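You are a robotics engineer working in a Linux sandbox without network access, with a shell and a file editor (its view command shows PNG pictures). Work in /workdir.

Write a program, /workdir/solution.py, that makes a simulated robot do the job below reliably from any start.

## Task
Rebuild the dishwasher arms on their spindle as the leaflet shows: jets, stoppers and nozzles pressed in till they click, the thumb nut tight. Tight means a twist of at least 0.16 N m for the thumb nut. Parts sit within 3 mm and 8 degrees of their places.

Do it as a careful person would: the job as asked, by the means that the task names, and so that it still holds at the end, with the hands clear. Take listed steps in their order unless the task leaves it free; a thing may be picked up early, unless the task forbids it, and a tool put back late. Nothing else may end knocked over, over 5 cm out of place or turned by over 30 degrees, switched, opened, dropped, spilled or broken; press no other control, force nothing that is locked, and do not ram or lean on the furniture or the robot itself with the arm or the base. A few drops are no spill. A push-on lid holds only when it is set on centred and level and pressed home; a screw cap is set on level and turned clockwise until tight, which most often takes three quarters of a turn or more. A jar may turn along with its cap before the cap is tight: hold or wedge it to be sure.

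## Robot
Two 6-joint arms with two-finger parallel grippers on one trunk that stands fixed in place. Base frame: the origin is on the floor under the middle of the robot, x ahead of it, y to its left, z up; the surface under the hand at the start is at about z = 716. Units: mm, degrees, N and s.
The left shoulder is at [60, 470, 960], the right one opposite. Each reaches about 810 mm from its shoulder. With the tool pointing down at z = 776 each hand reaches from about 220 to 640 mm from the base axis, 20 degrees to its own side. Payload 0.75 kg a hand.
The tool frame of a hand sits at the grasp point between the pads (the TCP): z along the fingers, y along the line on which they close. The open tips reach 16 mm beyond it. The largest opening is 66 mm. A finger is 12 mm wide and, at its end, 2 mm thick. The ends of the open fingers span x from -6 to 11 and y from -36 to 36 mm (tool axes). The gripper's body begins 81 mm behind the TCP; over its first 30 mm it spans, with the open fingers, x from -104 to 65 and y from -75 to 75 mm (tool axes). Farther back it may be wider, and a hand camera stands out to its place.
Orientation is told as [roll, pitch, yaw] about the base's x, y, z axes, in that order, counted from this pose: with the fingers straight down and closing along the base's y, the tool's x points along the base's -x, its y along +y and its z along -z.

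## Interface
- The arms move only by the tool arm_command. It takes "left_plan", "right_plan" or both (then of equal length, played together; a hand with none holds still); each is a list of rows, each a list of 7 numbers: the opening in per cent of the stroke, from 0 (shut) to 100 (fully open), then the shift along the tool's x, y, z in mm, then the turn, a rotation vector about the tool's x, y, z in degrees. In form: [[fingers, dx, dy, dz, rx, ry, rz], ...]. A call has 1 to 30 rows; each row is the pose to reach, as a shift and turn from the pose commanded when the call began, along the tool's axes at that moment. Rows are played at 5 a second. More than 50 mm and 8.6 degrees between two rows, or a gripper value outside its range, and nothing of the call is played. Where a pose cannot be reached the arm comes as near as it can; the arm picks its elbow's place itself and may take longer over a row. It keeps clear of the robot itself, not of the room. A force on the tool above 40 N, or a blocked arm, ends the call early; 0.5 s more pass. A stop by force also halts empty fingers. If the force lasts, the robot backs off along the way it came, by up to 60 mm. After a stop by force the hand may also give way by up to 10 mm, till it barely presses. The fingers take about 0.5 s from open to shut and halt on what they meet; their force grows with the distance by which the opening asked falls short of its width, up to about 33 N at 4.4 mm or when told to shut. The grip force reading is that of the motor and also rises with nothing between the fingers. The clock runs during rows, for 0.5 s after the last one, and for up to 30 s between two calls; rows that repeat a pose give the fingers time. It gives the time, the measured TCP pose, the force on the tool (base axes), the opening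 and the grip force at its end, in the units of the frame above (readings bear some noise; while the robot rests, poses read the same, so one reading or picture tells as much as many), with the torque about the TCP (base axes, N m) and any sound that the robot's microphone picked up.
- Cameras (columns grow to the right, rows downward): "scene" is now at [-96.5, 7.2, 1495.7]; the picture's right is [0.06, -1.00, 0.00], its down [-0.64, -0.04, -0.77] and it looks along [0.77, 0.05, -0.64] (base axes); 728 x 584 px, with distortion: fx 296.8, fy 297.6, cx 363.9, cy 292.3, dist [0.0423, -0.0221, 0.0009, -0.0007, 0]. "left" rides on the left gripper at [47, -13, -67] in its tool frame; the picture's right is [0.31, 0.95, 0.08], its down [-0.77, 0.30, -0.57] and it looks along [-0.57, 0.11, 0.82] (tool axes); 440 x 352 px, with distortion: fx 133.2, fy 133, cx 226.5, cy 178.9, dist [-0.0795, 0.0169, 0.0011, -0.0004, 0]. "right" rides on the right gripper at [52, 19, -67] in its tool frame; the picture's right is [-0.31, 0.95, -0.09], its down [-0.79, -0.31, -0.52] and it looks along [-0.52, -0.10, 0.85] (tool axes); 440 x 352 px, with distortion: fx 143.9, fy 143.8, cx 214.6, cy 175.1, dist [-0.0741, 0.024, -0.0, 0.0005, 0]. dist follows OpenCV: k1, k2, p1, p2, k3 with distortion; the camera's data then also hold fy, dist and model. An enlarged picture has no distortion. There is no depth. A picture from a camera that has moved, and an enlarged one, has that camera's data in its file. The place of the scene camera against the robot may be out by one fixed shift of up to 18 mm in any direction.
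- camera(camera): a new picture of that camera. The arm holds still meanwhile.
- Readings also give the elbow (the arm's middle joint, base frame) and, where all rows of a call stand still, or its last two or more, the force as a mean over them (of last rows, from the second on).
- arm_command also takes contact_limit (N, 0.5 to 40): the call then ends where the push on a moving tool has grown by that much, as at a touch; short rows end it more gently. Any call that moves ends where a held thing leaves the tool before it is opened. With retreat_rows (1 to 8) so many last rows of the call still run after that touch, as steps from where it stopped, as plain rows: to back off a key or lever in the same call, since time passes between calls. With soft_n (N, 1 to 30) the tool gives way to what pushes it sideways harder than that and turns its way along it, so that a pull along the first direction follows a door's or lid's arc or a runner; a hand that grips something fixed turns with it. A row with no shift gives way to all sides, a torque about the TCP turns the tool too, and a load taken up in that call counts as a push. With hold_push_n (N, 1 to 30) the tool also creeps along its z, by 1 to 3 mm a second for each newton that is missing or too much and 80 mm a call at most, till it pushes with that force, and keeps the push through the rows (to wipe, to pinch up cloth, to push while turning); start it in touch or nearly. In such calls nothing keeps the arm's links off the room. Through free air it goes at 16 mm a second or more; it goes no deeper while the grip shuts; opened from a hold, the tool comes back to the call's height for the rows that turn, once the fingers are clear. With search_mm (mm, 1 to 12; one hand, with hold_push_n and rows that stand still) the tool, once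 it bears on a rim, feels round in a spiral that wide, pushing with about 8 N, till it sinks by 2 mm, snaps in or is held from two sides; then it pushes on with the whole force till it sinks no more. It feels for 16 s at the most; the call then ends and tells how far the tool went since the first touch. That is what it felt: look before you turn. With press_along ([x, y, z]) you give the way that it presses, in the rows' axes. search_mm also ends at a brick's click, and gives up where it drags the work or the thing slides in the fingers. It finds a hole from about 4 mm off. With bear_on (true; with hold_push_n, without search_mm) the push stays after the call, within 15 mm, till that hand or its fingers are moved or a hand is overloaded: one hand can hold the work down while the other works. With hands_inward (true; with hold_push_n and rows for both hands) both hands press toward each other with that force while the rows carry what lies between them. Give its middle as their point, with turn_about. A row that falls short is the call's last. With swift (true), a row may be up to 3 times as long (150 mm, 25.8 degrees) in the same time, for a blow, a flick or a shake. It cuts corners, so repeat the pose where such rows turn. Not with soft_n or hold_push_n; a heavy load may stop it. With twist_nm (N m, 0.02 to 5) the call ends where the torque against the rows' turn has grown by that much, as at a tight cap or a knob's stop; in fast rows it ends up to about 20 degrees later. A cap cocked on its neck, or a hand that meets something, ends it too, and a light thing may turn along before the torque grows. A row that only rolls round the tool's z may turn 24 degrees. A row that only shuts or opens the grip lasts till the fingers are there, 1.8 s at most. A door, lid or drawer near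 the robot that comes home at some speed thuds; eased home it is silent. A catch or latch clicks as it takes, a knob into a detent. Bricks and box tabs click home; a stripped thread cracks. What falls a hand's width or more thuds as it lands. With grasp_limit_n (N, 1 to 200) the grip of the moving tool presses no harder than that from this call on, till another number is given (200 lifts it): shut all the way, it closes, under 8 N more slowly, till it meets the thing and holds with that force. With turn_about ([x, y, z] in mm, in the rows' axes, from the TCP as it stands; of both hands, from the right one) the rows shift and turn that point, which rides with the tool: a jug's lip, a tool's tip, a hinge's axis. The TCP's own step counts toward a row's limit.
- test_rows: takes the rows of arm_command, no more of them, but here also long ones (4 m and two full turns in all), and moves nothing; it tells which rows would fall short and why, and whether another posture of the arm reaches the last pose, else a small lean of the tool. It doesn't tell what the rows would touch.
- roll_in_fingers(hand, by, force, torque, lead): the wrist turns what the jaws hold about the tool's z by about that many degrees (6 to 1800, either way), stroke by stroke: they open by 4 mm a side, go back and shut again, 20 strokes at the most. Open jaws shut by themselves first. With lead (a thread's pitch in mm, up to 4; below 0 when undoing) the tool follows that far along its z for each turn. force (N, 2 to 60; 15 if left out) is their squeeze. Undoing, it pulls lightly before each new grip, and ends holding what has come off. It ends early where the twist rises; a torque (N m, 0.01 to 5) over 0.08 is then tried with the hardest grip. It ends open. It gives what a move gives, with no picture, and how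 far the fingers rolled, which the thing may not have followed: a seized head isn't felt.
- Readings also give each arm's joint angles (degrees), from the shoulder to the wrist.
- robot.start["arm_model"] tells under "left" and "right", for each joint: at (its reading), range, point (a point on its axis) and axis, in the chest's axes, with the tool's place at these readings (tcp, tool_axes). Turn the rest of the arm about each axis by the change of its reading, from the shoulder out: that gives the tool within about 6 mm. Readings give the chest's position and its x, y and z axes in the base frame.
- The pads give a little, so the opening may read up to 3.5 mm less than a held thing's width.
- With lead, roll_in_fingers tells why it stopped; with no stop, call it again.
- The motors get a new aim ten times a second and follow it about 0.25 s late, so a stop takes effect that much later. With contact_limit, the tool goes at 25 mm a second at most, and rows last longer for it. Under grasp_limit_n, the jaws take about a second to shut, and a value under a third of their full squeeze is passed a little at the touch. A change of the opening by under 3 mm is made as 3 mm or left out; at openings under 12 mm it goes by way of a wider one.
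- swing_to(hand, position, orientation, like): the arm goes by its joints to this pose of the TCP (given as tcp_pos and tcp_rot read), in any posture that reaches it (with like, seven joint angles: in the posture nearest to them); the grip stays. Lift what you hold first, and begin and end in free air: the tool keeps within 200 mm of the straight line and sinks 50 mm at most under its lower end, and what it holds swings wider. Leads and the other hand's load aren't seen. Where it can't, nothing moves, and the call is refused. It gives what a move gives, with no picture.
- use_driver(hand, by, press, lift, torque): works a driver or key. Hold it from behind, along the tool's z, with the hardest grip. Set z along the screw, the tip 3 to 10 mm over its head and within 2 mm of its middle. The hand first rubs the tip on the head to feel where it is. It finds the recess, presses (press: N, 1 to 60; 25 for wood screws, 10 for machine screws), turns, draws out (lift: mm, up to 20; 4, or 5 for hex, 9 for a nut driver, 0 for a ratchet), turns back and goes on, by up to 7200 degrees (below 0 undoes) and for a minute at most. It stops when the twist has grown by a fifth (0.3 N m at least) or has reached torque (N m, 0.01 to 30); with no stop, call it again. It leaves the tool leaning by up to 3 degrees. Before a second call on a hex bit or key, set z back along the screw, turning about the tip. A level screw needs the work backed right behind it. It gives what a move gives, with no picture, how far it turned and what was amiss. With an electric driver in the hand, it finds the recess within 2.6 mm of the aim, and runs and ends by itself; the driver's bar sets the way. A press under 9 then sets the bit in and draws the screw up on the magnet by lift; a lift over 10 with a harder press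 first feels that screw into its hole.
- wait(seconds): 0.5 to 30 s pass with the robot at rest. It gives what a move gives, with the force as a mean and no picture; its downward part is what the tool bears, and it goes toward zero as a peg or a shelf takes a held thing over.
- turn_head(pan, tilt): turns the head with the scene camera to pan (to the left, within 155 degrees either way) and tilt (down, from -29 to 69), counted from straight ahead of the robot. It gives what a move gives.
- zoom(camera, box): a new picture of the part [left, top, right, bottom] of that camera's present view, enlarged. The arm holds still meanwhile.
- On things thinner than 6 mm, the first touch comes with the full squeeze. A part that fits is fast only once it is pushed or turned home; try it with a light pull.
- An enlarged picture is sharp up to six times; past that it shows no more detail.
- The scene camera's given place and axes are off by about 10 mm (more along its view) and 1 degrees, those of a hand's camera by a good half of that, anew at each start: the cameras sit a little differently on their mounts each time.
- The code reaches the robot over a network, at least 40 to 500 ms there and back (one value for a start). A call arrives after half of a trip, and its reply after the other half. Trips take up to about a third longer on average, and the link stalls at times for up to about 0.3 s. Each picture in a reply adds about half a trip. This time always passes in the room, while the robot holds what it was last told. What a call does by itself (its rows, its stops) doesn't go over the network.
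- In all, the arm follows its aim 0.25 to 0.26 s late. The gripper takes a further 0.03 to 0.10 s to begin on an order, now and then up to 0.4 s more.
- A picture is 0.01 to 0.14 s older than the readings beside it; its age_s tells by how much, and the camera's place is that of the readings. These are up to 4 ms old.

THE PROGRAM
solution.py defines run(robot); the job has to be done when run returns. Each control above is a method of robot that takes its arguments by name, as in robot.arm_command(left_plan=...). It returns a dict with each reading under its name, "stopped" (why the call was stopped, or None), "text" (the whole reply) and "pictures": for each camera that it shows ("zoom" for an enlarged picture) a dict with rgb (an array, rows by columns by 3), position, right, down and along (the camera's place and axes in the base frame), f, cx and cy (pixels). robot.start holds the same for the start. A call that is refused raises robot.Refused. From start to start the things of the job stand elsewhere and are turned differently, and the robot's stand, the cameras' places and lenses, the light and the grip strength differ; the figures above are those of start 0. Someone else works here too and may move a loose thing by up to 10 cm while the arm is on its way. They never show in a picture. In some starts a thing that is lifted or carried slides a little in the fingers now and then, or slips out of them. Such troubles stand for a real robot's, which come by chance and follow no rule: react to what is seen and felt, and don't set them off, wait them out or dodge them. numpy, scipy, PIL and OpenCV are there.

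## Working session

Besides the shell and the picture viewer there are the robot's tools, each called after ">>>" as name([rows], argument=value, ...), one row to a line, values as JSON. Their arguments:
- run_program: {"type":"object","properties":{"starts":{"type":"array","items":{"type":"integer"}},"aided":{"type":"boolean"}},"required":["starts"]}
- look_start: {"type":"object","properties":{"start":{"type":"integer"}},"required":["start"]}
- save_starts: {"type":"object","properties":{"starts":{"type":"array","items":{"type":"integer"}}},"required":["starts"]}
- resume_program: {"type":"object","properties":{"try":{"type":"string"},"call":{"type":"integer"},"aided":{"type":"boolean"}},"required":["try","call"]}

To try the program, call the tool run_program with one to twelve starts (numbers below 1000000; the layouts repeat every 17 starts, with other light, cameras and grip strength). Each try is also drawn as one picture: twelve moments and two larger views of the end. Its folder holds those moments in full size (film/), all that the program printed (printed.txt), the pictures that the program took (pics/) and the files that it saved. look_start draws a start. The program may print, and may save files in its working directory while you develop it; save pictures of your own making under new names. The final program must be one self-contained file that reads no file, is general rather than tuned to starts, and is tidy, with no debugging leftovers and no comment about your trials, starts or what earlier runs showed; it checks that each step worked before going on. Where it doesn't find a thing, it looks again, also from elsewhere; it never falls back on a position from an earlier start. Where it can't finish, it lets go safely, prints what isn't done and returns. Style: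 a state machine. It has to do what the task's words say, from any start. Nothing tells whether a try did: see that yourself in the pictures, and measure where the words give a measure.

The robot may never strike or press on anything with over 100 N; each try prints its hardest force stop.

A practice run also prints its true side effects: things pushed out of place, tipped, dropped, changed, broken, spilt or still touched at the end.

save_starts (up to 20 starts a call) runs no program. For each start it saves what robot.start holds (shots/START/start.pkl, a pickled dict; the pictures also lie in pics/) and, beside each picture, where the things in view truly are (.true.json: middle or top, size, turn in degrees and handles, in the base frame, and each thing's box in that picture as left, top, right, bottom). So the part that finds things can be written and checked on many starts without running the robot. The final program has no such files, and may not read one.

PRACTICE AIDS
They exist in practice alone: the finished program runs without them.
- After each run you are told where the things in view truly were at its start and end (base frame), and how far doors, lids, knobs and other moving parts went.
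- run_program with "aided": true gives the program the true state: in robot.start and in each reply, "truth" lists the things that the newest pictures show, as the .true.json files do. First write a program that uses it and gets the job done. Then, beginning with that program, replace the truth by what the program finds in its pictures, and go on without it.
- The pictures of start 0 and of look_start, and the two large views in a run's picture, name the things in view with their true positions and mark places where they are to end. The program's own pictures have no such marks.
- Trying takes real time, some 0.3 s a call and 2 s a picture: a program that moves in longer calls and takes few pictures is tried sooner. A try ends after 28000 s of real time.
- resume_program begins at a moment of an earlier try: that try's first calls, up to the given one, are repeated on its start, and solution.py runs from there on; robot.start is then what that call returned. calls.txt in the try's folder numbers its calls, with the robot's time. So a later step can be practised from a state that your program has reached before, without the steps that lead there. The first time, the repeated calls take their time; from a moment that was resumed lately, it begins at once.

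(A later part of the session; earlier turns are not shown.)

```bash
cd /workdir && cat src/a_geom.py src/c_kit.py src/e_view.py src/f_chart.py
```

```text
import itertools
from collections import Counter, namedtuple
from contextlib import suppress
from enum import Enum

import cv2
import numpy as np
from scipy import ndimage
from scipy.spatial import ConvexHull
from scipy.spatial.transform import Rotation

# ---------------------------------------------------------------- geometry

DEG = np.pi / 180
AHEAD, LEFT, UP = np.eye(3)
FINGERS_DOWN = np.diag([-1.0, 1.0, -1.0])


def turn(vector):
    """Rotation matrix of a rotation vector."""
    return cv2.Rodrigues(np.asarray(vector, float))[0]


def turn_vector(matrix):
    return Rotation.from_matrix(matrix).as_rotvec()


def frame(origin=(0, 0, 0), axes=None):
    pose = np.eye(4)
    pose[:3, 3] = origin
    if axes is not None:
        pose[:3, :3] = axes
    return pose


def flat(x, y, z=0.0, yaw=0.0):
    """Pose of an upright thing."""
    return frame((x, y, z), turn(UP * yaw))


def inverse(pose):
    return frame(-pose[:3, :3].T @ pose[:3, 3], pose[:3, :3].T)


def apply(pose, points):
    return np.asarray(points, float) @ pose[:3, :3].T + pose[:3, 3]


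def nudged(pose, step):
    """The pose shifted by step[:3] and turned by step[3:] about its own origin."""
    return frame(pose[:3, 3] + step[:3], turn(step[3:]) @ pose[:3, :3])


def shifted(pose, shift):
    return frame(pose[:3, 3] + shift, pose[:3, :3])


def gap(pose, other):
    """The step that nudges other onto pose."""
    return np.r_[pose[:3, 3] - other[:3, 3], turn_vector(pose[:3, :3] @ other[:3, :3].T)]


def heading(vector):
    return np.arctan2(vector[1], vector[0])


def yaw_of(pose):
    return heading(pose[:3, 0])


def lean_of(pose):
    """How far the fingers of a tool point from straight down."""
    return np.arccos(np.clip(-pose[2, 2], -1, 1))


def wrapped(angle, period=2 * np.pi):
    return (angle + period / 2) % period - period / 2


def length(vector):
    return float(np.linalg.norm(vector))


def unit(vectors):
    return vectors / np.maximum(np.linalg.norm(vectors, axis=-1, keepdims=True), 1e-9)


# ---------------------------------------------------------------- the kit and the gripper (mm)

class Kind:
    """A sort of thing, with its origin in the middle of its foot.

    It is gripped between the heights grip, where it is width across, and comes to rest at one of the tilts.
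    """

    def __init__(self, name, solids, width=0.0, grip=(0, 0), tilts=(0,), weight=0.0):
        self.name, self.solids, self.width, self.grip, self.tilts, self.weight = name, solids, width, grip, tilts, weight
        self.paint = solids[0].paint
        self.bodies = [solid for solid in solids if solid.corners is not None]
        self.corners = np.vstack([solid.corners for solid in self.bodies])
        self.height = self.corners[:, 2].max()

    def across(self, hold):
        """Its size between the fingers of a tool that has this pose on it."""
        return self.height if abs(hold[2, 1]) > .7 else self.width

    def resting(self, spot, axes):
        """The pose with these axes in which it rests on a spot."""
        return frame(spot - np.r_[axes[:2, 2] * self.height / 2, (self.corners @ axes[2]).min()], axes)

    def spot(self, pose):
        """The spot on which it rests at a pose."""
        return pose[:3, 3] - self.resting(np.zeros(3), pose[:3, :3])[:3, 3]

    def ways_to_rest(self, spot):
        in_a_hole = [frame(spot - UP * STEM)] * int(self in PLUGS and spot[2] > STEM)
        return in_a_hole + [self.resting(spot, turn(UP * yaw * DEG) @ turn(LEFT * tilt * DEG))
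                            for tilt in self.tilts for yaw in range(0, 360, 30 if tilt % 180 else 360)]


STEM = 10


def plug_kind(name, paint, width, stem_width, *bore):
    head, stem = Step(paint, width, STEM, 22, (0, 1.5)), Step(paint, stem_width, 0, STEM, (1, 0))
    head.mate, stem.mate = stem, head
    return Kind(name, [head, stem, *bore], width, (STEM + 3, 22), (0, 90, 180) if bore else (0, 68, 90, 180))


def mirrored(*places):
    return [side * place for place in places for side in (-1, 1)]


JET_HOLES, STOPPER_HOLES, NOZZLE_HOLES = mirrored(55, 95, 135), mirrored(174), mirrored(75, 140)
RACK_SEATS = [(x, y, 16 - STEM) for x in (-45, 0, 45) for y in mirrored(22)]

SPINDLE = Kind('spindle', [Slab(NAVY, 109.5, 69.5, .3, 7.7), Disc(BRIGHT, 39.2, 7.6, 35), Post(BRIGHT, 13, 35, 105),
                           Disc(BRIGHT, 5.8, 35, 112.6)]
               + [Disc(BRIGHT, 8.9, 7.6, 12.4, x, y) for x in mirrored(43) for y in mirrored(24)])
WASH_ARM = Kind('wash arm', [Block(BRIGHT, 379.7, 33.7, 0, 20), Disc(BRIGHT, 47.1, 0, 25.8), Hole(BRIGHT, 13.5, 25.8)]
                + [Hole(BRIGHT, 11.85, 20, x) for x in JET_HOLES] + [Hole(BRIGHT, 17.5, 20, x) for x in STOPPER_HOLES],
                48, (0, 26), weight=4.5)
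RINSE_ARM = Kind('rinse arm', [Block(BRIGHT, 309.7, 19.7, 0, 16), Disc(BRIGHT, 35.4, 0, 19.9), Hole(BRIGHT, 13.4, 19.9)]
                 + [Hole(BRIGHT, 9.15, 16, x) for x in NOZZLE_HOLES], 36, (0, 20), weight=2)
RACK = Kind('rack', [Block(BRIGHT, 126, 80, 0, 16)], 28, (9, 16), weight=1.5)    # gripped between the stoppers' holes
JET = plug_kind('jet', BLUE, 18, 10, Hole(BRIGHT, 7, 22))
STOPPER = plug_kind('stopper', BLACK, 23, 16)
NOZZLE = plug_kind('nozzle', RED, 15, 8, Hole(BRIGHT, 4.2, 22))
WASHER = Kind('thrust washer', [Drum(YELLOW, 34, 0, 6, (.6, .6)), Hole(YELLOW, 13.3, 6)], 34, (0, 6), (0, 25, 60, 90))
BUSH = Kind('spacer bush', [Drum(BLACK, 24, 0, 16, (.5, .5)), Hole(BRIGHT, 13.3, 16)], 24, (2, 16), (0, 90))
NUT = Kind('thumb nut', [Drum(BRASS, 31.1, .6, 15.3, (.3, 1))], 31, (4, 16), (0, 90))
ARMS, PLUGS = (WASH_ARM, RINSE_ARM), (JET, STOPPER, NOZZLE)
LOOK_ALIKE = (JET,), (NOZZLE,), (STOPPER, BUSH), (WASHER, NUT)

Seat = namedtuple('Seat', 'kind holder place')

BLADE = [(16.5, (-3, 8), (-.3, 2.3)), (-30, (-19, 17), (4, 22.5)), (-56, (-28, 15), (6.5, 30))]
KNUCKLE = [(-27, (0, 17), (4, 20)), (-35, (0, 22), (4.5, 21)), (-45, (0, 23), (5.5, 24)), (-58, (-20, 20), (7, 30))]
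CARRIAGE = [(-50, (-26, 27), (6, 30)), (-76, (-21, 21), (7, 30))]
RAIL = [(-76, (-21, 21), (-77, 77)), (-98, (-38, 32), (-77, 77)), (-112, (-38, 32), (-77, 77))]
HAND_CAMERA = [(-67, (42, 62), (-30, 30)), (-82, (20, 70), (-30, 30)), (-96, (20, 62), (-30, 30))]
BRACKET = [(-93, (-104, -92), (-25, 25)), (-118, (-114, -40), (-25, 25)), (-140, (-80, -40), (-25, 25))]
DECK = np.array([(x, y, 845) for x in (0, 185) for y in mirrored(700)])    # the top that the arms stand on, in the base frame
FINGERS = {side: Kind('finger', [Blade(BLADE, side), Hull(KNUCKLE, side)]) for side in (-1, 1)}


# ---------------------------------------------------------------- fitting outlines to pictures

MATCH = .55         # the share of an outline that must lie on edges
FAIR_MATCH, GOOD_MATCH = .65, .8
FEWEST_POINTS = 10  # with less of an outline in sight, a picture tells nothing of the thing

Outline = namedtuple('Outline', 'pixels normals paints owners flow')


def camera_pose(picture):
    axes = np.c_[picture['right'], picture['down'], picture['along']]
    return frame(picture['position'], Rotation.from_matrix(axes).as_matrix())


def with_warmth(colours, floor, scale):
    """The colours with a fourth channel that tells red from blue whatever the shading."""
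    red, blue = colours[..., 0], colours[..., 2]
    return np.dstack([colours, scale * (red - blue) / (red + blue + floor)])


def slopes(rgb, blur):
    """For each pixel and paint, the direction in which the paint fades: of unit length on a clear edge."""
    smooth = with_warmth(cv2.GaussianBlur(rgb, (0, 0), blur), 30, 120)
    across, down = (cv2.Sobel(smooth, -1, 1 - axis, axis, scale=-1 / 8) @ PAINT_MIX.T for axis in (0, 1))
    size = np.sqrt(across ** 2 + down ** 2 + 6)
    return across / size, down / size


def balanced(rgb):
    """The picture without its cast toward red or blue."""
    pixels = rgb[::4, ::4].reshape(-1, 3) + 1.0
    red, _, blue = pixels[pixels[:, 1] >= np.median(pixels[:, 1])].T
    return (rgb * np.median(red / blue) ** np.array([-.5, 0, .5])).astype(np.float32)


class View:
    """An undistorted picture, with the link of the camera that took it and the things that may show in it."""

    def __init__(self, picture, camera, things):
        self.rgb, self.camera, self.things, self.belief = balanced(picture['rgb']), camera, things, camera.belief
        self.focal, self.centre = picture['f'], np.array([picture['cx'], picture['cy']])
        self.size = np.array(self.rgb.shape[1::-1])
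        self.light = cv2.GaussianBlur((self.rgb / 255) ** 2.2, (0, 0), .8)
        self.slopes = [slope.astype(np.float16) for slope in slopes(self.rgb, 2)]

    def project(self, points):
        """Pixels of points, and how far inside the picture they are."""
        seen = apply(inverse(self.camera.pose()), points)
        pixels = seen[..., :2] / np.maximum(seen[..., 2:], 1e-3) * self.focal + self.centre
        return pixels, np.minimum(pixels, self.size - 1 - pixels).min(-1)

    def in_sight(self, points, owners, things):
        eye = self.camera.pose()[:3, 3]
        clear = np.ones(len(points), bool)
        for index, thing in enumerate(things + [other for other in self.things if other.found and other not in things]):
            back = inverse(thing.pose())
            start = apply(back, eye)
            rays = apply(back, points) - start
            for solid in thing.kind.bodies:
                enter, leave = solid.hides(start, rays, .7)
                behind = (enter < leave) & (leave > 0) & (enter < 1)
                if isinstance(solid, Hull):
                    clear &= ~behind | (owners == index)
                elif behind.any():
                    core_enter, core_leave = solid.hides(start, rays, -.3 - max(solid.bevels))
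                    clear &= ~(behind & ((leave < 1) | (core_enter < np.minimum(core_leave, 1))))
        return clear

    def outline(self, things):
        """Where the belief puts the things' edges, and how they move in the picture as the belief changes."""
        camera = self.camera.pose()
        rows = [np.zeros((0, 11))]
        for index, thing in enumerate(things):
            pose = thing.pose()
            eye = apply(inverse(pose), camera[:3, 3])
            for solid in thing.kind.solids:
                for points, tangents, outward in solid.outline(eye, min(length(eye) / self.focal * (4 if thing.kind.paint == BRIGHT else 2.5), 3)):
                    rows.append(np.c_[apply(pose, points), tangents @ pose[:3, :3].T, outward @ pose[:3, :3].T,
                                      np.tile((solid.paint, index), (len(points), 1))])
        rows = np.vstack(rows)
        rows = rows[(self.project(rows[:, :3])[1] > 3) & ((rows[:, :3] - camera[:3, 3]) @ camera[:3, 2] < 1.3 * self.focal)]
        rows = rows[self.in_sight(rows[:, :3], rows[:, 10], things)]
        points = rows[:, :3]
        seen = apply(inverse(camera), points)
        gain = (camera[:3, :2].T - (seen[:, :2] / seen[:, 2:])[..., None] * camera[:3, 2]) * self.focal / seen[:, 2:, None]
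        normals = unit(np.einsum('nij,nj->ni', gain, rows[:, 3:6]))[:, ::-1] * (1, -1)
        normals *= np.sign(np.einsum('ni,nij,nj->n', normals, gain, rows[:, 6:9]))[:, None]
        paints, owners = rows[:, 9:].T.astype(int)
        levers = np.concatenate([gain, np.cross(points[:, None], gain)], 2)
        flow = np.zeros((len(points), 2, len(self.belief.mean)))
        own_motion = self.camera.motion()
        for index in np.unique(owners):
            flow[owners == index] = levers[owners == index] @ (things[index].motion() - own_motion)
        return Outline(self.project(points)[0], normals, paints, owners, flow)

    def rough_match(self, outline, root, seed):
        """The likeliest draw from the belief that lays the outline near edges."""
        pixels, normals, paints, _, flow = (values[::len(outline.pixels) // 300 + 1] for values in outline)
        flow = flow.reshape(2 * len(pixels), -1) @ root
        modes = np.linalg.eigh(flow.T @ flow)[1]
        shifts = flow @ modes
        wide = np.abs(shifts).max(0) > 1.5
        if not wide.any():
            return np.zeros(root.shape[1])
        dice = np.random.default_rng(seed)
        best = np.zeros((1, wide.sum()))
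        for scatter in (1.3, .5, .2, .07):
            draws = np.resize(best, (1200, wide.sum()))
            draws[len(best):] += scatter * dice.standard_normal(draws[len(best):].shape)
            moved = pixels + (draws @ shifts[:, wide].T).reshape(len(draws), -1, 2)
            x, y = np.clip(moved + .5, 0, self.size - 1).astype(int).T
            fit = sum(slope[y, x, paints[:, None]] * normal[:, None] for slope, normal in zip(self.slopes, normals.T))
            best = draws[np.argsort(.5 * (draws ** 2).sum(1) - (np.maximum(fit, 0) ** 3).sum(0))[:12]]
        return modes[:, wide] @ best[0]

    def nearest_edges(self, outline, reach):
        """How far outward of each point an edge of its paint lies, in pixels, and how clear it is, from 0 to 1."""
        steps = np.arange(-reach - 1, reach + 1.01, .5)
        places = (outline.pixels[:, None] + steps[:, None] * outline.normals[:, None]).astype(np.float32)
        light = cv2.remap(self.light, places, None, cv2.INTER_CUBIC, borderMode=cv2.BORDER_REPLICATE)
        exposure = 116 / (np.abs(light).mean((1, 2))[:, None] + .003) ** .55
        paint = np.einsum('nsc,nc->ns', with_warmth(light, .012, 60 / exposure), PAINT_MIX[outline.paints]) * exposure
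        fall = paint[:, :-2] - paint[:, 2:]
        before, here, after = fall[:, :-2], fall[:, 1:-1], fall[:, 2:]
        peaks = np.where((here >= before) & (here > after) & (here > 3), here, 0)
        best = np.arange(len(peaks)), (peaks * np.exp(-(steps[2:-2] / reach) ** 2)).argmax(1)
        fine = .25 * (before[best] - after[best]) / np.minimum(before[best] - 2 * here[best] + after[best], -1e-6)
        return steps[2:-2][best[1]] + np.clip(fine, -.5, .5), np.minimum(peaks[best] / 6, 1)

    def match(self, things, seed=0):
        """Fits the things' outlines. Gives each one's score and the belief that follows from those that match."""
        prior, root = self.belief.mean, self.belief.root()
        outline = self.outline(things)
        if len(outline.pixels) < FEWEST_POINTS:
            return {}, prior, self.belief.cov
        draw = self.rough_match(outline, root, seed)
        for reach in (6, 3, 2):
            self.belief.mean = prior + root @ draw
            outline = self.outline(things)
            self.belief.mean = prior
            if len(outline.pixels) < FEWEST_POINTS:
                return {}, prior, self.belief.cov
            offsets, clearness = self.nearest_edges(outline, reach)
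            gain = np.einsum('ni,nij->nj', outline.normals, outline.flow) @ root
            wanted = offsets + gain @ draw
            counts = np.bincount(outline.owners, minlength=len(things))
            trust = clearness * 4 / (1 + counts[outline.owners] / 80)
            for scale in np.geomspace(reach / 2, .5, 4):
                weights = trust / (1 + ((wanted - gain @ draw) / scale) ** 2)
                draw = np.linalg.solve(gain.T * weights @ gain + np.eye(len(draw)), gain.T * weights @ wanted)
        hits = np.bincount(outline.owners, clearness * (np.abs(wanted - gain @ draw) < 1.2), len(things))
        shares = hits / np.maximum(counts, FEWEST_POINTS) + [thing.credit() for thing in things]
        weights *= shares[outline.owners] >= MATCH
        doubt = np.linalg.inv(gain.T * weights @ gain + np.eye(len(draw)))
        scores = {thing: share for thing, share, count in zip(things, shares, counts) if count >= FEWEST_POINTS}
        return scores, prior + root @ doubt @ (gain.T * weights @ wanted), root @ doubt @ root.T

    def lock_on(self, things):
        """Updates a belief that may be far out from the best of many fits, if the things match in that one as a whole."""
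        scores, mean, cov = max((self.match(things, seed) for seed in range(16)), key=lambda fit: sum(fit[0].values()))
        log('RES lock', len(scores), round(np.mean(list(scores.values()) or 0), 2))
        if sum(scores.values()) > FAIR_MATCH * len(scores):
            self.belief.mean, self.belief.cov = mean, cov

    def absorb(self, things):
        """Updates the belief from the things that match; gives the score of each thing in sight."""
        scores = {}
        while things:
            latest, self.belief.mean, self.belief.cov = self.match(things)
            scores.update(latest)
            things = [thing for thing, score in latest.items() if score < MATCH]
            if len(things) == len(latest):
                break
        return scores


# ---------------------------------------------------------------- the bench from above

CHART_LOW, CHART_HIGH, CELL = np.array([140, -650]), np.array([860, 460]), 2     # a wall lies beyond its right edge
CHART = np.dstack(np.meshgrid(*map(np.arange, CHART_LOW, CHART_HIGH, (CELL, CELL)), 0.0))


def cells(points):
    """Index into a chart for each point."""
    spots = np.clip((points[..., :2] - CHART_LOW) / CELL + .5, 0, np.array(CHART.shape[1::-1]) - 1).astype(int)
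    return spots[..., 1], spots[..., 0]


def patch(points):
    """The cells of a chart that lie within the hull of the points."""
    corners = cv2.convexHull(((points[:, :2] - CHART_LOW) / CELL * 16).astype(np.int32))
    return cv2.fillConvexPoly(np.zeros(CHART.shape[:2], np.uint8), corners, 1, shift=4) > 0


def widened(chart, margin):
    size = 2 * round(margin / CELL) + 1
    return cv2.dilate(chart.astype(np.float32), cv2.getStructuringElement(cv2.MORPH_ELLIPSE, (size, size)))


class Chart:
    """The views from one place, laid onto a level plane at some height over the bench top."""

    def __init__(self, views, deck, level=16):
        self.eye, self.level = views[0].camera.pose()[:3, 3], level
        self.rgb, inside = np.zeros(CHART.shape, np.float32), np.zeros(CHART.shape[:2])
        for view in views:
            pixels, depth = view.project(CHART + UP * self.level)
            picture = cv2.remap(cv2.blur(view.rgb, (3, 3)), pixels.astype(np.float32), None, cv2.INTER_LINEAR)
            self.rgb[depth > inside] = picture[depth > inside]
            inside = np.maximum(inside, depth)
        near = np.linalg.norm(CHART - self.eye, axis=2) < 1.5 * views[0].focal
        self.seen = near & (inside > 0) & ~patch(self.along_sight(deck + 12 * AHEAD, level))
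        tint = self.tint()
        red, green, blue = tint.transpose(2, 0, 1)
        self.covered = self.seen & ((np.abs(tint.mean(2) + .1) > .5) | (np.ptp(tint, axis=2) > .28))
        golden = (green - blue > .5) & (red - green > .15)
        self.painted = {BLUE: (blue - red > .7) & (blue - green > .45), RED: (red - green > 1.2) & (red - blue > 1),
                        YELLOW: golden, BRASS: golden, BLACK: (green < -.7) & (np.abs(red - blue - .25) < .7)}

    def tint(self):
        """The logarithm of each cell's colour over that of the bare bench."""
        light = np.log((self.rgb / 255) ** 2.2 + .004)
        light -= np.median(light[self.seen], 0)
        x, y = ((CHART[..., :2] - CHART_LOW) / (CHART_HIGH - CHART_LOW) * 2 - 1).transpose(2, 0, 1)
        terms = np.dstack([x ** i * y ** j for i in range(5) for j in range(5 - i)])
        tint = light
        for limit in (.5, .35, .25, .2, .2):
            bare = self.seen & (np.abs(tint).max(2) < limit)
            known = terms[bare]
            tint = light - terms @ np.linalg.solve(known.T @ known + 40 * np.eye(15), known.T @ light[bare])
        return tint

    def along_sight(self, points, z):
        """Where the lines of sight through the points have the height z."""
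        return self.eye + (points - self.eye) * (z - self.eye[2]) / (points[..., 2:] - self.eye[2])

    def shadow(self, things):
        """The cells in which the things show."""
        shadow = np.zeros(CHART.shape[:2], bool)
        for thing in things:
            for solid in thing.kind.bodies:
                shadow |= patch(self.along_sight(apply(thing.pose(), solid.corners), self.level))
        return shadow

    def clutter(self, things):
        """The heights of all else on the bench: small things are taken to be low, large ones to slope up like a leaflet."""
        other = self.covered & (widened(self.shadow(things), 8) == 0)
        other = ndimage.binary_fill_holes(ndimage.binary_opening(other, iterations=2))
        labels = ndimage.label(other)[0]
        large = other & (np.bincount(labels.ravel())[labels] * CELL ** 2 > 3000)
        columns = np.arange(large.shape[1])
        behind_foot = columns - np.maximum.accumulate(np.where(large, 0, columns), axis=1)
        return np.where(large, np.minimum(10 + 1.8 * CELL * behind_foot, 280), 22 * other)

    def blobs(self, paint, skip, least):
        """The middles of the spots of this paint that are of a small part's size, with at least this area."""
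        spots = (self.painted[paint] & self.seen & ~skip).astype(np.uint8)
        for operation in (cv2.MORPH_CLOSE, cv2.MORPH_OPEN):
            spots = cv2.morphologyEx(spots, operation, np.ones((3, 3)))
        _, _, stats, middles = cv2.connectedComponentsWithStats(spots)
        return [np.r_[CHART_LOW + middle * CELL, self.level] for (_, _, wide, high, area), middle in zip(stats, middles)
                if area * CELL ** 2 > least and max(wide, high) * CELL < 70]

    def likely_poses(self, kind, skip, count=3):
        """The poses at which the rim and the holes of a large thing lie best on edges."""
        top = kind.solids[0].high[2]
        runs = [run for solid in kind.solids if solid.paint == kind.paint for run in solid.outline(UP * 1000, 3)]
        points, outward = (np.vstack([run[column] for run in runs]) for column in (0, 2))
        half = int(np.linalg.norm(points[:, :2], axis=1).max() / CELL) + 2
        edges = [np.ascontiguousarray(slope[..., kind.paint]) for slope in slopes(self.rgb, 1)]
        scores, yaws = np.zeros((2,) + CHART.shape[:2])
        for yaw in np.linspace(-np.pi, 0, half, endpoint=False):
            x, y, _ = np.round(points @ turn(UP * yaw).T / CELL).astype(int).T + half
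            kernels = np.zeros((2, 2 * half + 1, 2 * half + 1), np.float32)
            kernels[:, y, x] = turn(UP * yaw)[:2] @ outward.T
            score = sum(cv2.filter2D(edge, -1, kernel, borderType=cv2.BORDER_CONSTANT) for edge, kernel in zip(edges, kernels))
            yaws[score > scores] = yaw
            scores = np.maximum(scores, score)
        scores[skip] = 0
        poses = []
        for _ in range(count):
            best = np.unravel_index(scores.argmax(), scores.shape)
            poses.append(flat(*self.along_sight(CHART[best] + UP * self.level, top)[:2], yaw=yaws[best]))
            scores[np.linalg.norm(CHART - CHART[best], axis=2) < 20] = 0
        return poses
```

```bash
cd /workdir && cat src/h_hand.py src/i_plan.py
```

```text
# ---------------------------------------------------------------- arms and hands

JOINT_AXES = np.array([UP, LEFT, LEFT, AHEAD, LEFT, AHEAD])
TOOL_AXES = turn(LEFT * np.pi / 2)
LINK_WEIGHTS = np.array([0, 8, 7, 0, 1, 7.5])                   # N
USUAL_POSTURE = np.array([0, -25, 50, 0, 65, 0]) * DEG
USUAL_TORQUES = np.array([0, 8, 3, 0, 0, 0])                    # N m
JOINT_DOUBTS = np.array([[2, 2.5, 2.5, 3.5, 3, 3],              # degrees
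                         [0, .2, .3, .7, .7, 0],                # degrees per N m
                         [1.5, 1.5, 1.5, 1.5, 1.5, 1.5]])       # degrees per radian
HAND_PLAY = spread(.7, .7, .3, .3)
STROKE = 66
PINCH = np.array([2.5, 0, 11])                                  # where the fingers hold a thing
TIP = np.array([6.5, 0, 16])                                    # where shut, leaning fingers push
EYE = np.array([50, 0, -67])                                    # about where the hand's camera is
LEAST_BEND, EASY_BEND = 22 * DEG, 48 * DEG                      # of the elbow
FOLDING = np.array([[0, -.5, -.05, 0, .55, 0],                  # the turns that bend the elbow: the shoulder's part first,
                    [0, -.5, 1, 0, -.5, 0]])                    # then the whole
SAG = np.array([2, 0, 3.5])                                     # how far inward and under its aim a sinking arm rests
GIVE = np.array([.2, .2, .16, .5, .5, 0]) * DEG / 1000          # of each joint, per N mm
MOST_TRIM = np.array([10, 10, 18, 2, 2, 2]) * MM_AND_DEGREES
PARKED = np.array([260, 0, 70])                                 # from the shoulder


class Chain:
    """An ideal arm. Its angles are waist, shoulder, elbow, forearm roll, wrist bend and spin; at zero it points ahead."""

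    def __init__(self, model, chest):
        joints = np.array([model['point'][1], model['point'][3], model['point'][5], model['tcp']]) + chest
        self.shoulder = joints[0]
        self.upper, self.fore, self.hand = np.linalg.norm(np.diff(joints, axis=0), axis=1)

    def forward(self, angles):
        """The tool's pose, the places of the joints and of the tool, and the joints' axes."""
        places, axes, rotation = [self.shoulder], [], np.eye(3)
        for angle, axis, link in zip(angles, JOINT_AXES, (0, self.upper, self.fore, 0, 0, self.hand)):
            rotation = rotation @ turn(axis * angle)
            axes.append(rotation @ axis)
            places.append(places[-1] + rotation[:, 0] * link)
        return frame(places[-1], rotation @ TOOL_AXES), np.array(places), np.array(axes)

    def pose(self, angles):
        return self.forward(angles)[0]

    def to_wrist(self, pose):
        return pose[:3, 3] - pose[:3, 2] * self.hand - self.shoulder

    def angles(self, pose, least_bend=0.0):
        wrist = self.to_wrist(pose)
        cosine = (wrist @ wrist - self.upper ** 2 - self.fore ** 2) / (2 * self.upper * self.fore)
        elbow = np.arccos(np.clip(cosine, -1, np.cos(least_bend)))
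        shoulder = -np.arcsin(unit(wrist)[2]) - np.arctan2(self.fore * np.sin(elbow), self.upper + self.fore * np.cos(elbow))
        rest = (turn(UP * heading(wrist)) @ turn(LEFT * (shoulder + elbow))).T @ pose[:3, :3] @ TOOL_AXES.T
        down = np.copysign(1, -rest[2, 0])
        return np.array([heading(wrist), shoulder, elbow, np.arctan2(down * rest[1, 0], -down * rest[2, 0]),
                         down * np.arccos(np.clip(rest[0, 0], -1, 1)), np.arctan2(down * rest[0, 1], down * rest[0, 2])])

    def error_terms(self, angles):
        """What each joint's error grows with: nothing, the weight that it bears, and its angle."""
        _, places, axes = self.forward(angles)
        middles = (places[:-1] + places[1:]) / 2
        torques = [-LINK_WEIGHTS[j:] @ np.cross(axes[j], middles[j:] - places[j])[:, 2] / 1000 for j in range(6)]
        return np.array([np.ones(6), torques - USUAL_TORQUES, angles - USUAL_POSTURE])


class Hand(Link):
    """A gripper. Its pose is the true one on the bench: that of the readings, put right by what its camera has seen."""

    def __init__(self, bench, name):
        belief, start = bench.belief, bench.robot.start
        super().__init__(belief, Link(belief, bench.base), frame(), HAND_PLAY)
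        self.bench, self.robot, self.name = bench, bench.robot, name
        self.chain = Chain(start['arm_model'][name], start['chest position'])
        self.side, self.home = np.sign(self.chain.shoulder[1]), self.chain.angles(frame(self.chain.shoulder + PARKED, FINGERS_DOWN))
        self.errors = belief.add(JOINT_DOUBTS.ravel())
        self.fingers = {side: Thing(belief, kind, self) for side, kind in FINGERS.items()}
        bench.hands.append(self)
        bench.fingers += self.fingers.values()
        self.angles, self.opening, self.heard = USUAL_POSTURE, STROKE, ''
        self.read(start)
        self.aim, self.goal, self.trim = self.reading, self.angles, np.zeros(6)
        self.held = self.anchor = None
        self.lens = start['pictures'][name]
        self.camera = Link(belief, self, inverse(self.reading) @ camera_pose(self.lens))
        self.doubt()

    def doubt(self):
        """Forgets what has been learnt of the arm's errors."""
        for span, deviations in ((self.parent.span, spread(2, 2, .3, .1)), (self.errors, JOINT_DOUBTS.ravel()),
                                 (self.camera.span, spread(4, 5, .6, .6))):
            self.belief.loosen(span, deviations, keep=0)

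    def read(self, reply):
        axes = Rotation.from_euler('xyz', reply[self.name + '_tcp_rot'], degrees=True).as_matrix() @ FINGERS_DOWN
        self.note_pose(frame(reply[self.name + '_tcp_pos'], axes))
        self.width, self.joints = reply[self.name + '_gripper_width'], reply[self.name + '_joint angles']
        self.force = np.array(reply[self.name + '_wrist_force'])
        self.twist = reply[self.name + '_ft_torque'] @ -axes[:, 2]
        self.heard += reply.get('heard') or ''
        for side, finger in self.fingers.items():
            finger.local, finger.found = frame(LEFT * side * self.width / 2), True
        return reply

    def note_pose(self, reading):
        angles = self.chain.angles(reading)
        keep = np.exp(-length(angles - self.angles) / (30 * DEG))
        self.belief.loosen(self.span, HAND_PLAY * np.sqrt(1 - keep ** 2), keep)
        self.reading, self.angles, self.terms = reading, angles, self.chain.error_terms(angles)

    def joint_errors(self, terms):
        return (self.belief.mean[self.errors].reshape(terms.shape) * terms).sum(0) * DEG

    def offset(self):
        return nudged(self.chain.forward(self.angles + self.joint_errors(self.terms))[0], self.step())

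    def motion(self):
        motion, base = super().motion(), self.parent.pose()
        _, places, axes = self.chain.forward(self.angles + self.joint_errors(self.terms))
        joints = twists(apply(base, places[:-1]), axes @ base[:3, :3].T)
        motion[:, self.errors] = np.hstack([joints * term for term in self.terms])
        return motion

    def angles_for(self, target):
        """The angles that would be read with the tool truly at the target."""
        angles = true = self.chain.angles(nudged(inverse(self.parent.pose()) @ target, -self.step()), LEAST_BEND)
        for _ in range(2):
            angles = true - self.joint_errors(self.chain.error_terms(angles))
        return angles

    def grips(self):
        return bool(self.held) and not self.opening and self.width > 3

    def load(self):
        return self.held.kind.weight if self.held else 0

    def drag(self, angles):
        """How far the joints of a rising arm trail their aims: the more, the more weight the shoulder bears."""
        torque = (self.chain.error_terms(angles)[1] + USUAL_TORQUES)[1] + .55 * self.load()
        return np.array([0, .6 + .28 * torque, .65 + 1.5 * max(1 - angles[2] / EASY_BEND, 0), 0, -.4, 0]) * DEG

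    def line(self, first, last):
        """Postures from one to another along a straight line, with the tool turning as the joints would turn it."""
        start, end = (self.chain.pose(angles)[:3, 3] for angles in (first, last))
        count = int(max(length(end - start) / 38, length(last - first) / (20 * DEG))) + 1
        return [self.chain.angles(frame(start + share * (end - start), self.chain.pose(first + share * (last - first))[:3, :3]))
                for share in np.arange(1, count + 1) / count]

    def play(self, poses, **options):
        for first in range(0, len(poses), 20):
            part = poses[first:first + 20]
            rows = [np.r_[100 * self.opening / STROKE, step[:3, 3], turn_vector(step[:3, :3]) / DEG].tolist()
                    for step in inverse(self.aim) @ part]
            reply = self.read(self.robot.arm_command(**{self.name + '_plan': rows}, **options))
            self.aim = part[-1]
            self.heed(reply)
        return reply

    def heed(self, reply):
        if reply['stopped']:
            for hand in self.bench.hands:
                hand.read(reply)
                hand.aim, hand.goal = hand.reading, hand.angles
            raise (Halted if 'force' in reply['stopped'] else Trouble)(f'the {self.name} arm {reply["stopped"]}')

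    def follow(self, postures, stride, **options):
        poses = []
        for first, last in zip([self.chain.angles(self.aim), *postures], postures):
            step = gap(self.chain.pose(last), self.chain.pose(first))
            count = int(max(length(step[:3]) / stride, length(step[3:]) / (7 * DEG))) + 1
            poses += map(self.chain.pose, np.linspace(first, last, count + 1)[1:])
        return self.play(poses, **options)

    def move(self, target, stride=10, lifting=0.0, push=0.0, **options):
        """Goes straight to a pose, allowing for this share of a rising arm's drag and for a downward push of so many N."""
        first, self.goal = self.goal, self.angles_for(target)
        _, places, axes = self.chain.forward(self.goal)
        load = GIVE * np.cross(axes, places[-1] - places[:-1])[:, 2] * push
        return self.follow(self.line(first, self.goal) - lifting * self.drag(self.goal) - load, stride, **options)

    def glide(self, target):
        """A short move that keeps to its height, whichever way the shoulder turns."""
        self.move(target, lifting=1 if self.angles_for(target)[1] < self.angles[1] else .15)

    def cross(self, over_here, over_there, target):
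        """Goes up, across and down. Near full reach, shoulder and elbow move in turn, lest their friction stop the arm."""
        def bent(angles, bend, part=1):
            return angles + max(bend - angles[2], 0) * FOLDING[part]

        def rising(*postures):
            return [angles - self.drag(angles) for angles in postures]

        down = self.angles_for(target)
        up = bent(self.angles_for(over_here), min(self.angles[2] - 2 * DEG, EASY_BEND))
        across = bent(self.angles_for(over_there), min(down[2] - 2 * DEG, EASY_BEND))
        if up[2] < EASY_BEND - DEG:
            self.follow(rising(self.angles, bent(up, EASY_BEND, 0)), 12)
            postures = [self.angles, self.angles, bent(up, EASY_BEND), bent(up, EASY_BEND)]
        else:
            postures = rising(*self.line(self.goal, up))
        postures += rising(*self.line(bent(up, EASY_BEND), bent(across, EASY_BEND)))
        if across[2] < EASY_BEND - DEG:
            self.follow(postures + rising(bent(across, EASY_BEND, 0)), 30)
            postures = [self.angles, self.angles, across]
        self.goal = down
        self.follow(postures + self.line(across, down), 40)

    def flip(self, over_here, over_there, target):
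        """Goes up, across and down, where the wrist is bent upward at one end of the way."""
        self.move(over_here, 25, lifting=1)
        across = self.angles_for(over_there)
        self.swing(across - self.drag(across))
        self.move(target, 25)

    def reset_trim(self):
        self.trim = np.r_[turn(UP * self.angles[0]) @ SAG + UP * self.load(), 0, 0, 0]

    def lower(self, target, point, gain, by_wrist=True, push=0.0, **options):
        """One stage of a descent. Gives how far a point of the tool is left off its mark, and allows for that from now on.

        Small sideways misses are best made up for by the wrist, which has the least friction.
        """
        self.move(nudged(target, self.trim), push=push, **options)
        miss = apply(self.pose(), point) - apply(target, point)
        shift = -np.dot(gain, miss)
        swivel = by_wrist * np.cross(target[:3, 2], shift * (1, 1, 0)) / self.chain.hand
        self.trim = np.clip(self.trim + np.r_[shift, swivel], -MOST_TRIM, MOST_TRIM)
        return miss

    def open_to(self, opening, **options):
        self.opening = min(opening, STROKE)
        return self.play([self.aim] * 2, **options)

    def shut(self, hard=True):
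        """Closes gently till the fingers meet something, then squeezes."""
        self.open_to(0, grasp_limit_n=6)
        if hard:
            self.open_to(0, grasp_limit_n=200)

    def swing(self, angles):
        """Goes to a posture by the joints; after that the aim is known exactly."""
        pose = self.chain.pose(angles)
        rotation = Rotation.from_matrix(pose[:3, :3] @ FINGERS_DOWN).as_euler('xyz', degrees=True)
        joints = self.joints + np.insert((angles - self.angles) / DEG * np.where(JOINT_AXES[:, 1], 1, -self.side), 2, 0)
        reply = self.read(self.robot.swing_to(hand=self.name, position=pose[:3, 3].tolist(), orientation=rotation.tolist(),
                                              like=joints.tolist()))
        self.aim, self.goal = pose, angles
        self.heed(reply)

    def view(self, field=.9):
        """An enlarged picture about the fingertips; field is the tangent of half its width."""
        size = np.array(self.lens['rgb'].shape[1::-1])
        seen = apply(inverse(self.camera.offset()), PINCH + UP * 15)
        half = size / 2 * min(2 * field * self.lens['f'] / size[0], .9)
        middle = np.clip(seen[:2] / seen[2] * self.lens['f'] + (self.lens['cx'], self.lens['cy']), half + 1, size - half - 1)
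        picture = self.robot.zoom(camera=self.name, box=np.r_[middle - half, middle + half].tolist())['pictures']['zoom']
        self.note_pose(camera_pose(picture) @ inverse(self.camera.local))
        return View(picture, self.camera, self.bench.things + self.bench.fingers)

    def other(self):
        return next(hand for hand in self.bench.hands if hand is not self)

    def shoulder(self):
        return apply(self.parent.pose(), self.chain.shoulder)

    def spare_reach(self, pose):
        return self.chain.upper + self.chain.fore - length(self.chain.to_wrist(inverse(self.parent.pose()) @ pose))

    def outward(self, point):
        return heading(point - self.shoulder())


def pinching(point, bearing, lean=0.0):
    """The tool's pose when it pinches at a point, with the fingers leaning toward a bearing and closing across it."""
    return frame(point, turn(UP * bearing) @ turn(-LEFT * lean) @ FINGERS_DOWN) @ frame(-PINCH)


# ---------------------------------------------------------------- choosing grips and places

SPARE_OPENING = 11
BEARINGS = np.arange(-180, 180, 10) * DEG
NEAREST, RIGHTMOST = 290, -550                          # nothing is set down nearer to the robot or to the wall
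SIDINGS = np.array([(520, -520, 0), (340, 340, 0)])     # out of the way of the work
WALL_HEIGHT = 220                                       # as far as it matters

Plan = namedtuple('Plan', 'cost hand hold goal', defaults=(np.inf, None, None, None))


def skin(sections, spacing, layers):
    """Points all over a shape that is given by its sections."""
    points = []
    for first, last in zip(sections, sections[1:]):
        for z, *spans in np.linspace(np.hstack(first), np.hstack(last), int((first[0] - last[0]) / layers) + 2):
            xs, ys = (np.linspace(low, high, int((high - low) / spacing) + 2) for low, high in (spans[:2], spans[2:]))
            points += itertools.product(xs, ys, [z])
    return np.array(points)


FINGER_SKIN = np.vstack([skin(BLADE, 10, 3), skin(KNUCKLE, 12, 12), skin(CARRIAGE, 12, 14)])
BODY_SKIN = np.vstack([skin(part, 11, 16) for part in (RAIL, HAND_CAMERA, BRACKET)])


def gripper_skin(opening):
    finger = FINGER_SKIN + LEFT * opening / 2
    return np.vstack([finger, finger * (1, -1, 1), BODY_SKIN])


def thing_skin(kind):
    return np.vstack([*np.linspace(kind.corners * (0, 1, 1), kind.corners, 12), kind.corners * (1, .3, 1)])


class Relief:
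    """The height of all that stands on the bench, but for one thing."""
    MARGINS = {2: np.inf, 6: 3, 14: .7}     # what it costs to come nearer than so many mm

    def __init__(self, bench, skip=None):
        self.heights = np.maximum(bench.clutter, patch(bench.deck()) * bench.deck()[:, 2].max())
        self.heights[0] = WALL_HEIGHT
        for thing in bench.known():
            for solid in thing.kind.bodies * (not thing.rides_on(skip)):
                corners = apply(thing.pose(), solid.corners)
                self.heights = np.maximum(self.heights, patch(corners) * corners[:, 2].max())
        for hand in bench.hands:
            if hand.anchor:
                points, tops = apply(hand.pose(), gripper_skin(hand.width)), np.zeros(CHART.shape[:2])
                np.maximum.at(tops, cells(points), points[:, 2])
                self.heights = np.maximum(self.heights, widened(tops, 8))
        self.wider = {margin: widened(self.heights, margin) for margin in self.MARGINS}

    def sunk(self, points, margin):
        """How far each point lies under the highest thing within the margin."""
        return self.wider[margin][cells(points)] - points[:, 2]

    def crowding(self, pose, points):
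        placed, headroom = apply(pose, points), np.clip(-points[:, 2] / 50, 0, 1)
        return next((cost for margin, cost in self.MARGINS.items() if (self.sunk(placed, margin) + margin * headroom > 0).any()), 0)

    def free_spot(self, *near):
        """A clear place for a small thing, as close as can be to all of these points."""
        spots = CHART[(CHART[..., 0] >= NEAREST) & (CHART[..., 1] >= RIGHTMOST) & (widened(self.heights, 44) == 0)]
        return spots[np.max([np.linalg.norm(spots - point, axis=1) for point in near], 0).argmin()]


def pinch_height(floor, lean):
    """How high leaning fingers pinch when their tips are just clear of a floor."""
    return floor + 1.3 + 5 * (abs(np.sin(lean)) + np.cos(lean))


def grips(kind, pose):
    """Tool poses that pinch a thing, in lists of those that hold it in the same way, each with its weakness."""
    ends = apply(pose, np.outer(kind.grip, UP))
    middle, floor = ends.mean(0), ends[:, 2].min() - kind.width / 2 * length(pose[:2, 2])
    for lean in sorted(np.arange(-50, 51, 5) * DEG, key=abs):
        point = np.r_[middle[:2], max(pinch_height(floor, lean), middle[2] - 2)]
        if kind in ARMS:
            fingers, bar = gripper_skin(kind.width - 2), kind.solids[0]
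            for bearing, rise in itertools.product(np.arange(-180, 180, 6) * DEG, (0, 3, 6, 10)):
                grip = pinching(point + UP * rise, yaw_of(pose) + bearing, lean)
                depth, overview = ends[1, 2] - point[2] - rise, apply(grip, EYE)[2] - ends[1, 2]
                if depth > 1.5 and overview > 28 and not (np.abs(apply(inverse(pose) @ grip, fingers)) < bar.high + 1.5).all(1).any():
                    yield rise ** 2 / 8 + (max(70 - overview, 0) / 15) ** 2, [grip]
        elif abs(pose[2, 2]) > .9:
            yield 0, [pinching(point, bearing, lean) for bearing in BEARINGS]
        else:
            for side in (0, np.pi):
                yield 0, [pinching(point, heading(pose[:3, 2]) + side, lean)]
                yield 3, [pinching(np.r_[kind.spot(pose)[:2], point[2]], heading(pose[:3, 2]) + side + np.pi / 2, lean)]


def axial_grip(kind, pose, bearing):
    """The tool's pose when it holds an upright thing on its own axis, to turn it."""
    return pinching(pose[:3, 3] + UP * pinch_height(kind.grip[0], 0), bearing) @ frame(AHEAD * PINCH)


def axial_grips(kind, pose):
    return [(0, [axial_grip(kind, pose, bearing) for bearing in BEARINGS])] * int(pose[2, 2] > .9)


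def strain(hand, pose, points, relief, weight=0.0, bends=(15, 118)):
    """How awkward it is for a hand to work at a pose; infinite where it can't."""
    spare = hand.spare_reach(shifted(pose, UP * 45))
    if spare < 21:
        return np.inf
    there = hand.angles_for(pose)
    raised = hand.chain.angles(shifted(hand.chain.pose(there), UP * 45))
    for _, shoulder, elbow, roll, bend, spin in there / DEG, raised / DEG:
        if shoulder > -12 or elbow > 150 or abs(roll) > 80 or not bends[0] < bend < bends[1] or abs(spin) > 160:
            return np.inf
    stretch = (max(70 - spare, 0) / 20) ** 2 * (1 + weight)
    return relief.crowding(pose, points) + (lean_of(pose) / (20 * DEG)) ** 2 + (spin / 60) ** 2 + (roll / 40) ** 2 + stretch


def best_plan(hands, kind, start, choices, goals, relief):
    """The least awkward way for one of the hands to carry a thing to one of the goal poses in one of the grips."""
    best = Plan()
    for (weakness, alike), hand in itertools.product(choices, hands):
        if (lean_of(alike[0]) / (20 * DEG)) ** 2 < best.cost:
            points = gripper_skin(kind.across(inverse(start) @ alike[0]) + SPARE_OPENING)
            costs = [weakness + strain(hand, grip, points, relief, kind.weight) for grip in alike]
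            cost, hold = min(costs), inverse(start) @ alike[np.argmin(costs)]
            for goal in goals * int(cost < best.cost):
                total = cost + strain(hand, goal @ hold, points, relief, kind.weight)
                if total < best.cost:
                    best = Plan(total, hand, hold, goal)
    return best


def easiest(hands, goals, holds, opening, relief):
    """The least awkward way for one of the hands to have one of the holds on one of the goal poses."""
    points = gripper_skin(opening)
    plan = min((Plan(strain(hand, goal @ hold, points, relief), hand, hold, goal)
                for hand, goal, hold in itertools.product(hands, goals, holds)), key=lambda plan: plan.cost)
    if plan.cost == np.inf:
        raise Trouble('a place is out of reach')
    return plan


def spun(kind, pose):
    """The poses that look the same as this one."""
    return [frame(pose[:3, 3], turn(UP * angle) @ pose[:3, :3]) for angle in ((0, np.pi) if kind in ARMS else BEARINGS)]


def righting(hands, kind, start, spot, relief):
    """A plan that turns a fallen part a quarter toward upright or, failing that, takes it to a spot with room for that."""
    points, plans = gripper_skin(kind.width + SPARE_OPENING), []
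    for (weakness, alike), hand in itertools.product(grips(kind, start), hands):
        grip = min(alike, key=lambda grip: strain(hand, grip, points, relief))
        quarters = [turn(grip[:3, 1] * side * 90 * DEG) @ start[:3, :3] for side in (-1, 1)] if start[2, 2] < -.7 else [np.eye(3)]
        for axes, lift, fault in [*((axes, lift, lift) for axes in quarters for lift in (0, 6)), (start[:3, :3], 0, 100)]:
            goals = spun(kind, kind.resting(spot + UP * lift, axes))
            plans.append(best_plan([hand], kind, start, [(weakness + fault, [grip])], goals, relief))
    return min(plans, key=lambda plan: plan.cost)


def steps_along(*corners):
    """Poses in small steps along a way."""
    poses = [corners[0]]
    for first, last in zip(corners, corners[1:]):
        step = gap(last, first)
        poses += [nudged(first, step * share) for share in np.linspace(0, 1, int(length(step[:3]) / 35 + length(step[3:]) / (25 * DEG)) + 2)[1:]]
    return poses


def ways(start, goal, relief):
    """A rack's ways from one pose to another, straight or by the near edge of the bench: the shortest and widest first."""
    options, step, points = [steps_along(start, goal)], gap(goal, start), thing_skin(RACK) + UP
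    for share, turned in itertools.product((0, .2, .5, .8, 1), (0, .5, 1)):
        between = nudged(start, step * np.repeat((share, turned), 3))
        options.append(steps_along(start, shifted(between, AHEAD * (NEAREST - between[0, 3])), goal))
    return sorted(options, key=lambda way: sum(1 + min(relief.crowding(pose, points), 50) for pose in way))


def homeward(hands, start, home, holds, relief):
    """The hand, the hold and the way that get a rack to its home, or else nearest to it."""
    points, options = gripper_skin(RACK.width + SPARE_OPENING), []
    for goal in home, shifted(home, -AHEAD * 22), shifted(home, LEFT * np.copysign(22, home[1, 3] - start[1, 3])):
        for (rank, way), hand, hold in itertools.product(enumerate(ways(start, goal, relief)[:5]), hands, holds):
            costs = list(itertools.takewhile(np.isfinite, (strain(hand, pose @ hold, points, relief) for pose in way)))
            if len(costs) > 1:
                left = length(gap(way[len(costs) - 1], home) / MM_AND_DEGREES)
                options.append((left / 5 + rank / 2 + max(costs), hand, hold, way[:len(costs)]))
    if not options:
        raise Trouble('the rack is out of reach')
    return min(options, key=lambda option: option[0])[1:]


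def steadying(helper, rack, pose, relief):
    """The cost of the best grip that keeps a rack down, the stopper that it is on, and the tool's pose on that.

    The helper comes in flat, with its wrist bent upward, to leave room for the other gripper.
    """
    points, options = gripper_skin(STOPPER.width + SPARE_OPENING), [(np.inf, None, None)]
    anchors = [thing for thing in helper.bench.all_of(STOPPER) if thing.parent is rack]
    for anchor, skew, lean in itertools.product(anchors, (-15, 0, 15), (54, 60)):
        place = pose @ anchor.offset()
        grip = pinching(apply(place, UP * 19.5), heading(-anchor.local[0, 3] * pose[:3, 0]) + skew * DEG, lean * DEG)
        cost = strain(helper, grip, points, relief, bends=(-90, -22)) + abs(skew) / 15 + (60 - lean) / 2
        options.append((cost, anchor, inverse(place) @ grip))
    return min(options, key=lambda option: option[0])


def station_cost(hand, helper, rack, pose, plugs, relief):
    """How awkward it is for one hand to draw the plugs from a rack at this pose while the other steadies it."""
    cost, points = relief.crowding(pose, thing_skin(RACK) + UP), gripper_skin(JET.width + SPARE_OPENING)
    for plug in plugs:
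        cost += strain(hand, axial_grip(plug.kind, pose @ plug.local, hand.side * 40 * DEG), points, relief)
    return cost if cost == np.inf else cost + steadying(helper, rack, pose, relief)[0]


def stations(hand, helper, rack, plugs, relief):
    """Poses of a rack at which its plugs can be drawn, the best first."""
    poses = [flat(x, y, 0, (end + helper.side * skew) * DEG) for x in range(280, 381, 20) for y in range(-140, 141, 20)
             for end in (-90, 90) for skew in (0, 15, 30, 45)]
    costs = [station_cost(hand, helper, rack, pose, plugs, relief) for pose in poses]
    log('RES stations', np.sort(costs)[:3], np.isfinite(costs).sum())
    return [poses[index] for index in np.argsort(costs) if costs[index] < np.inf]
```

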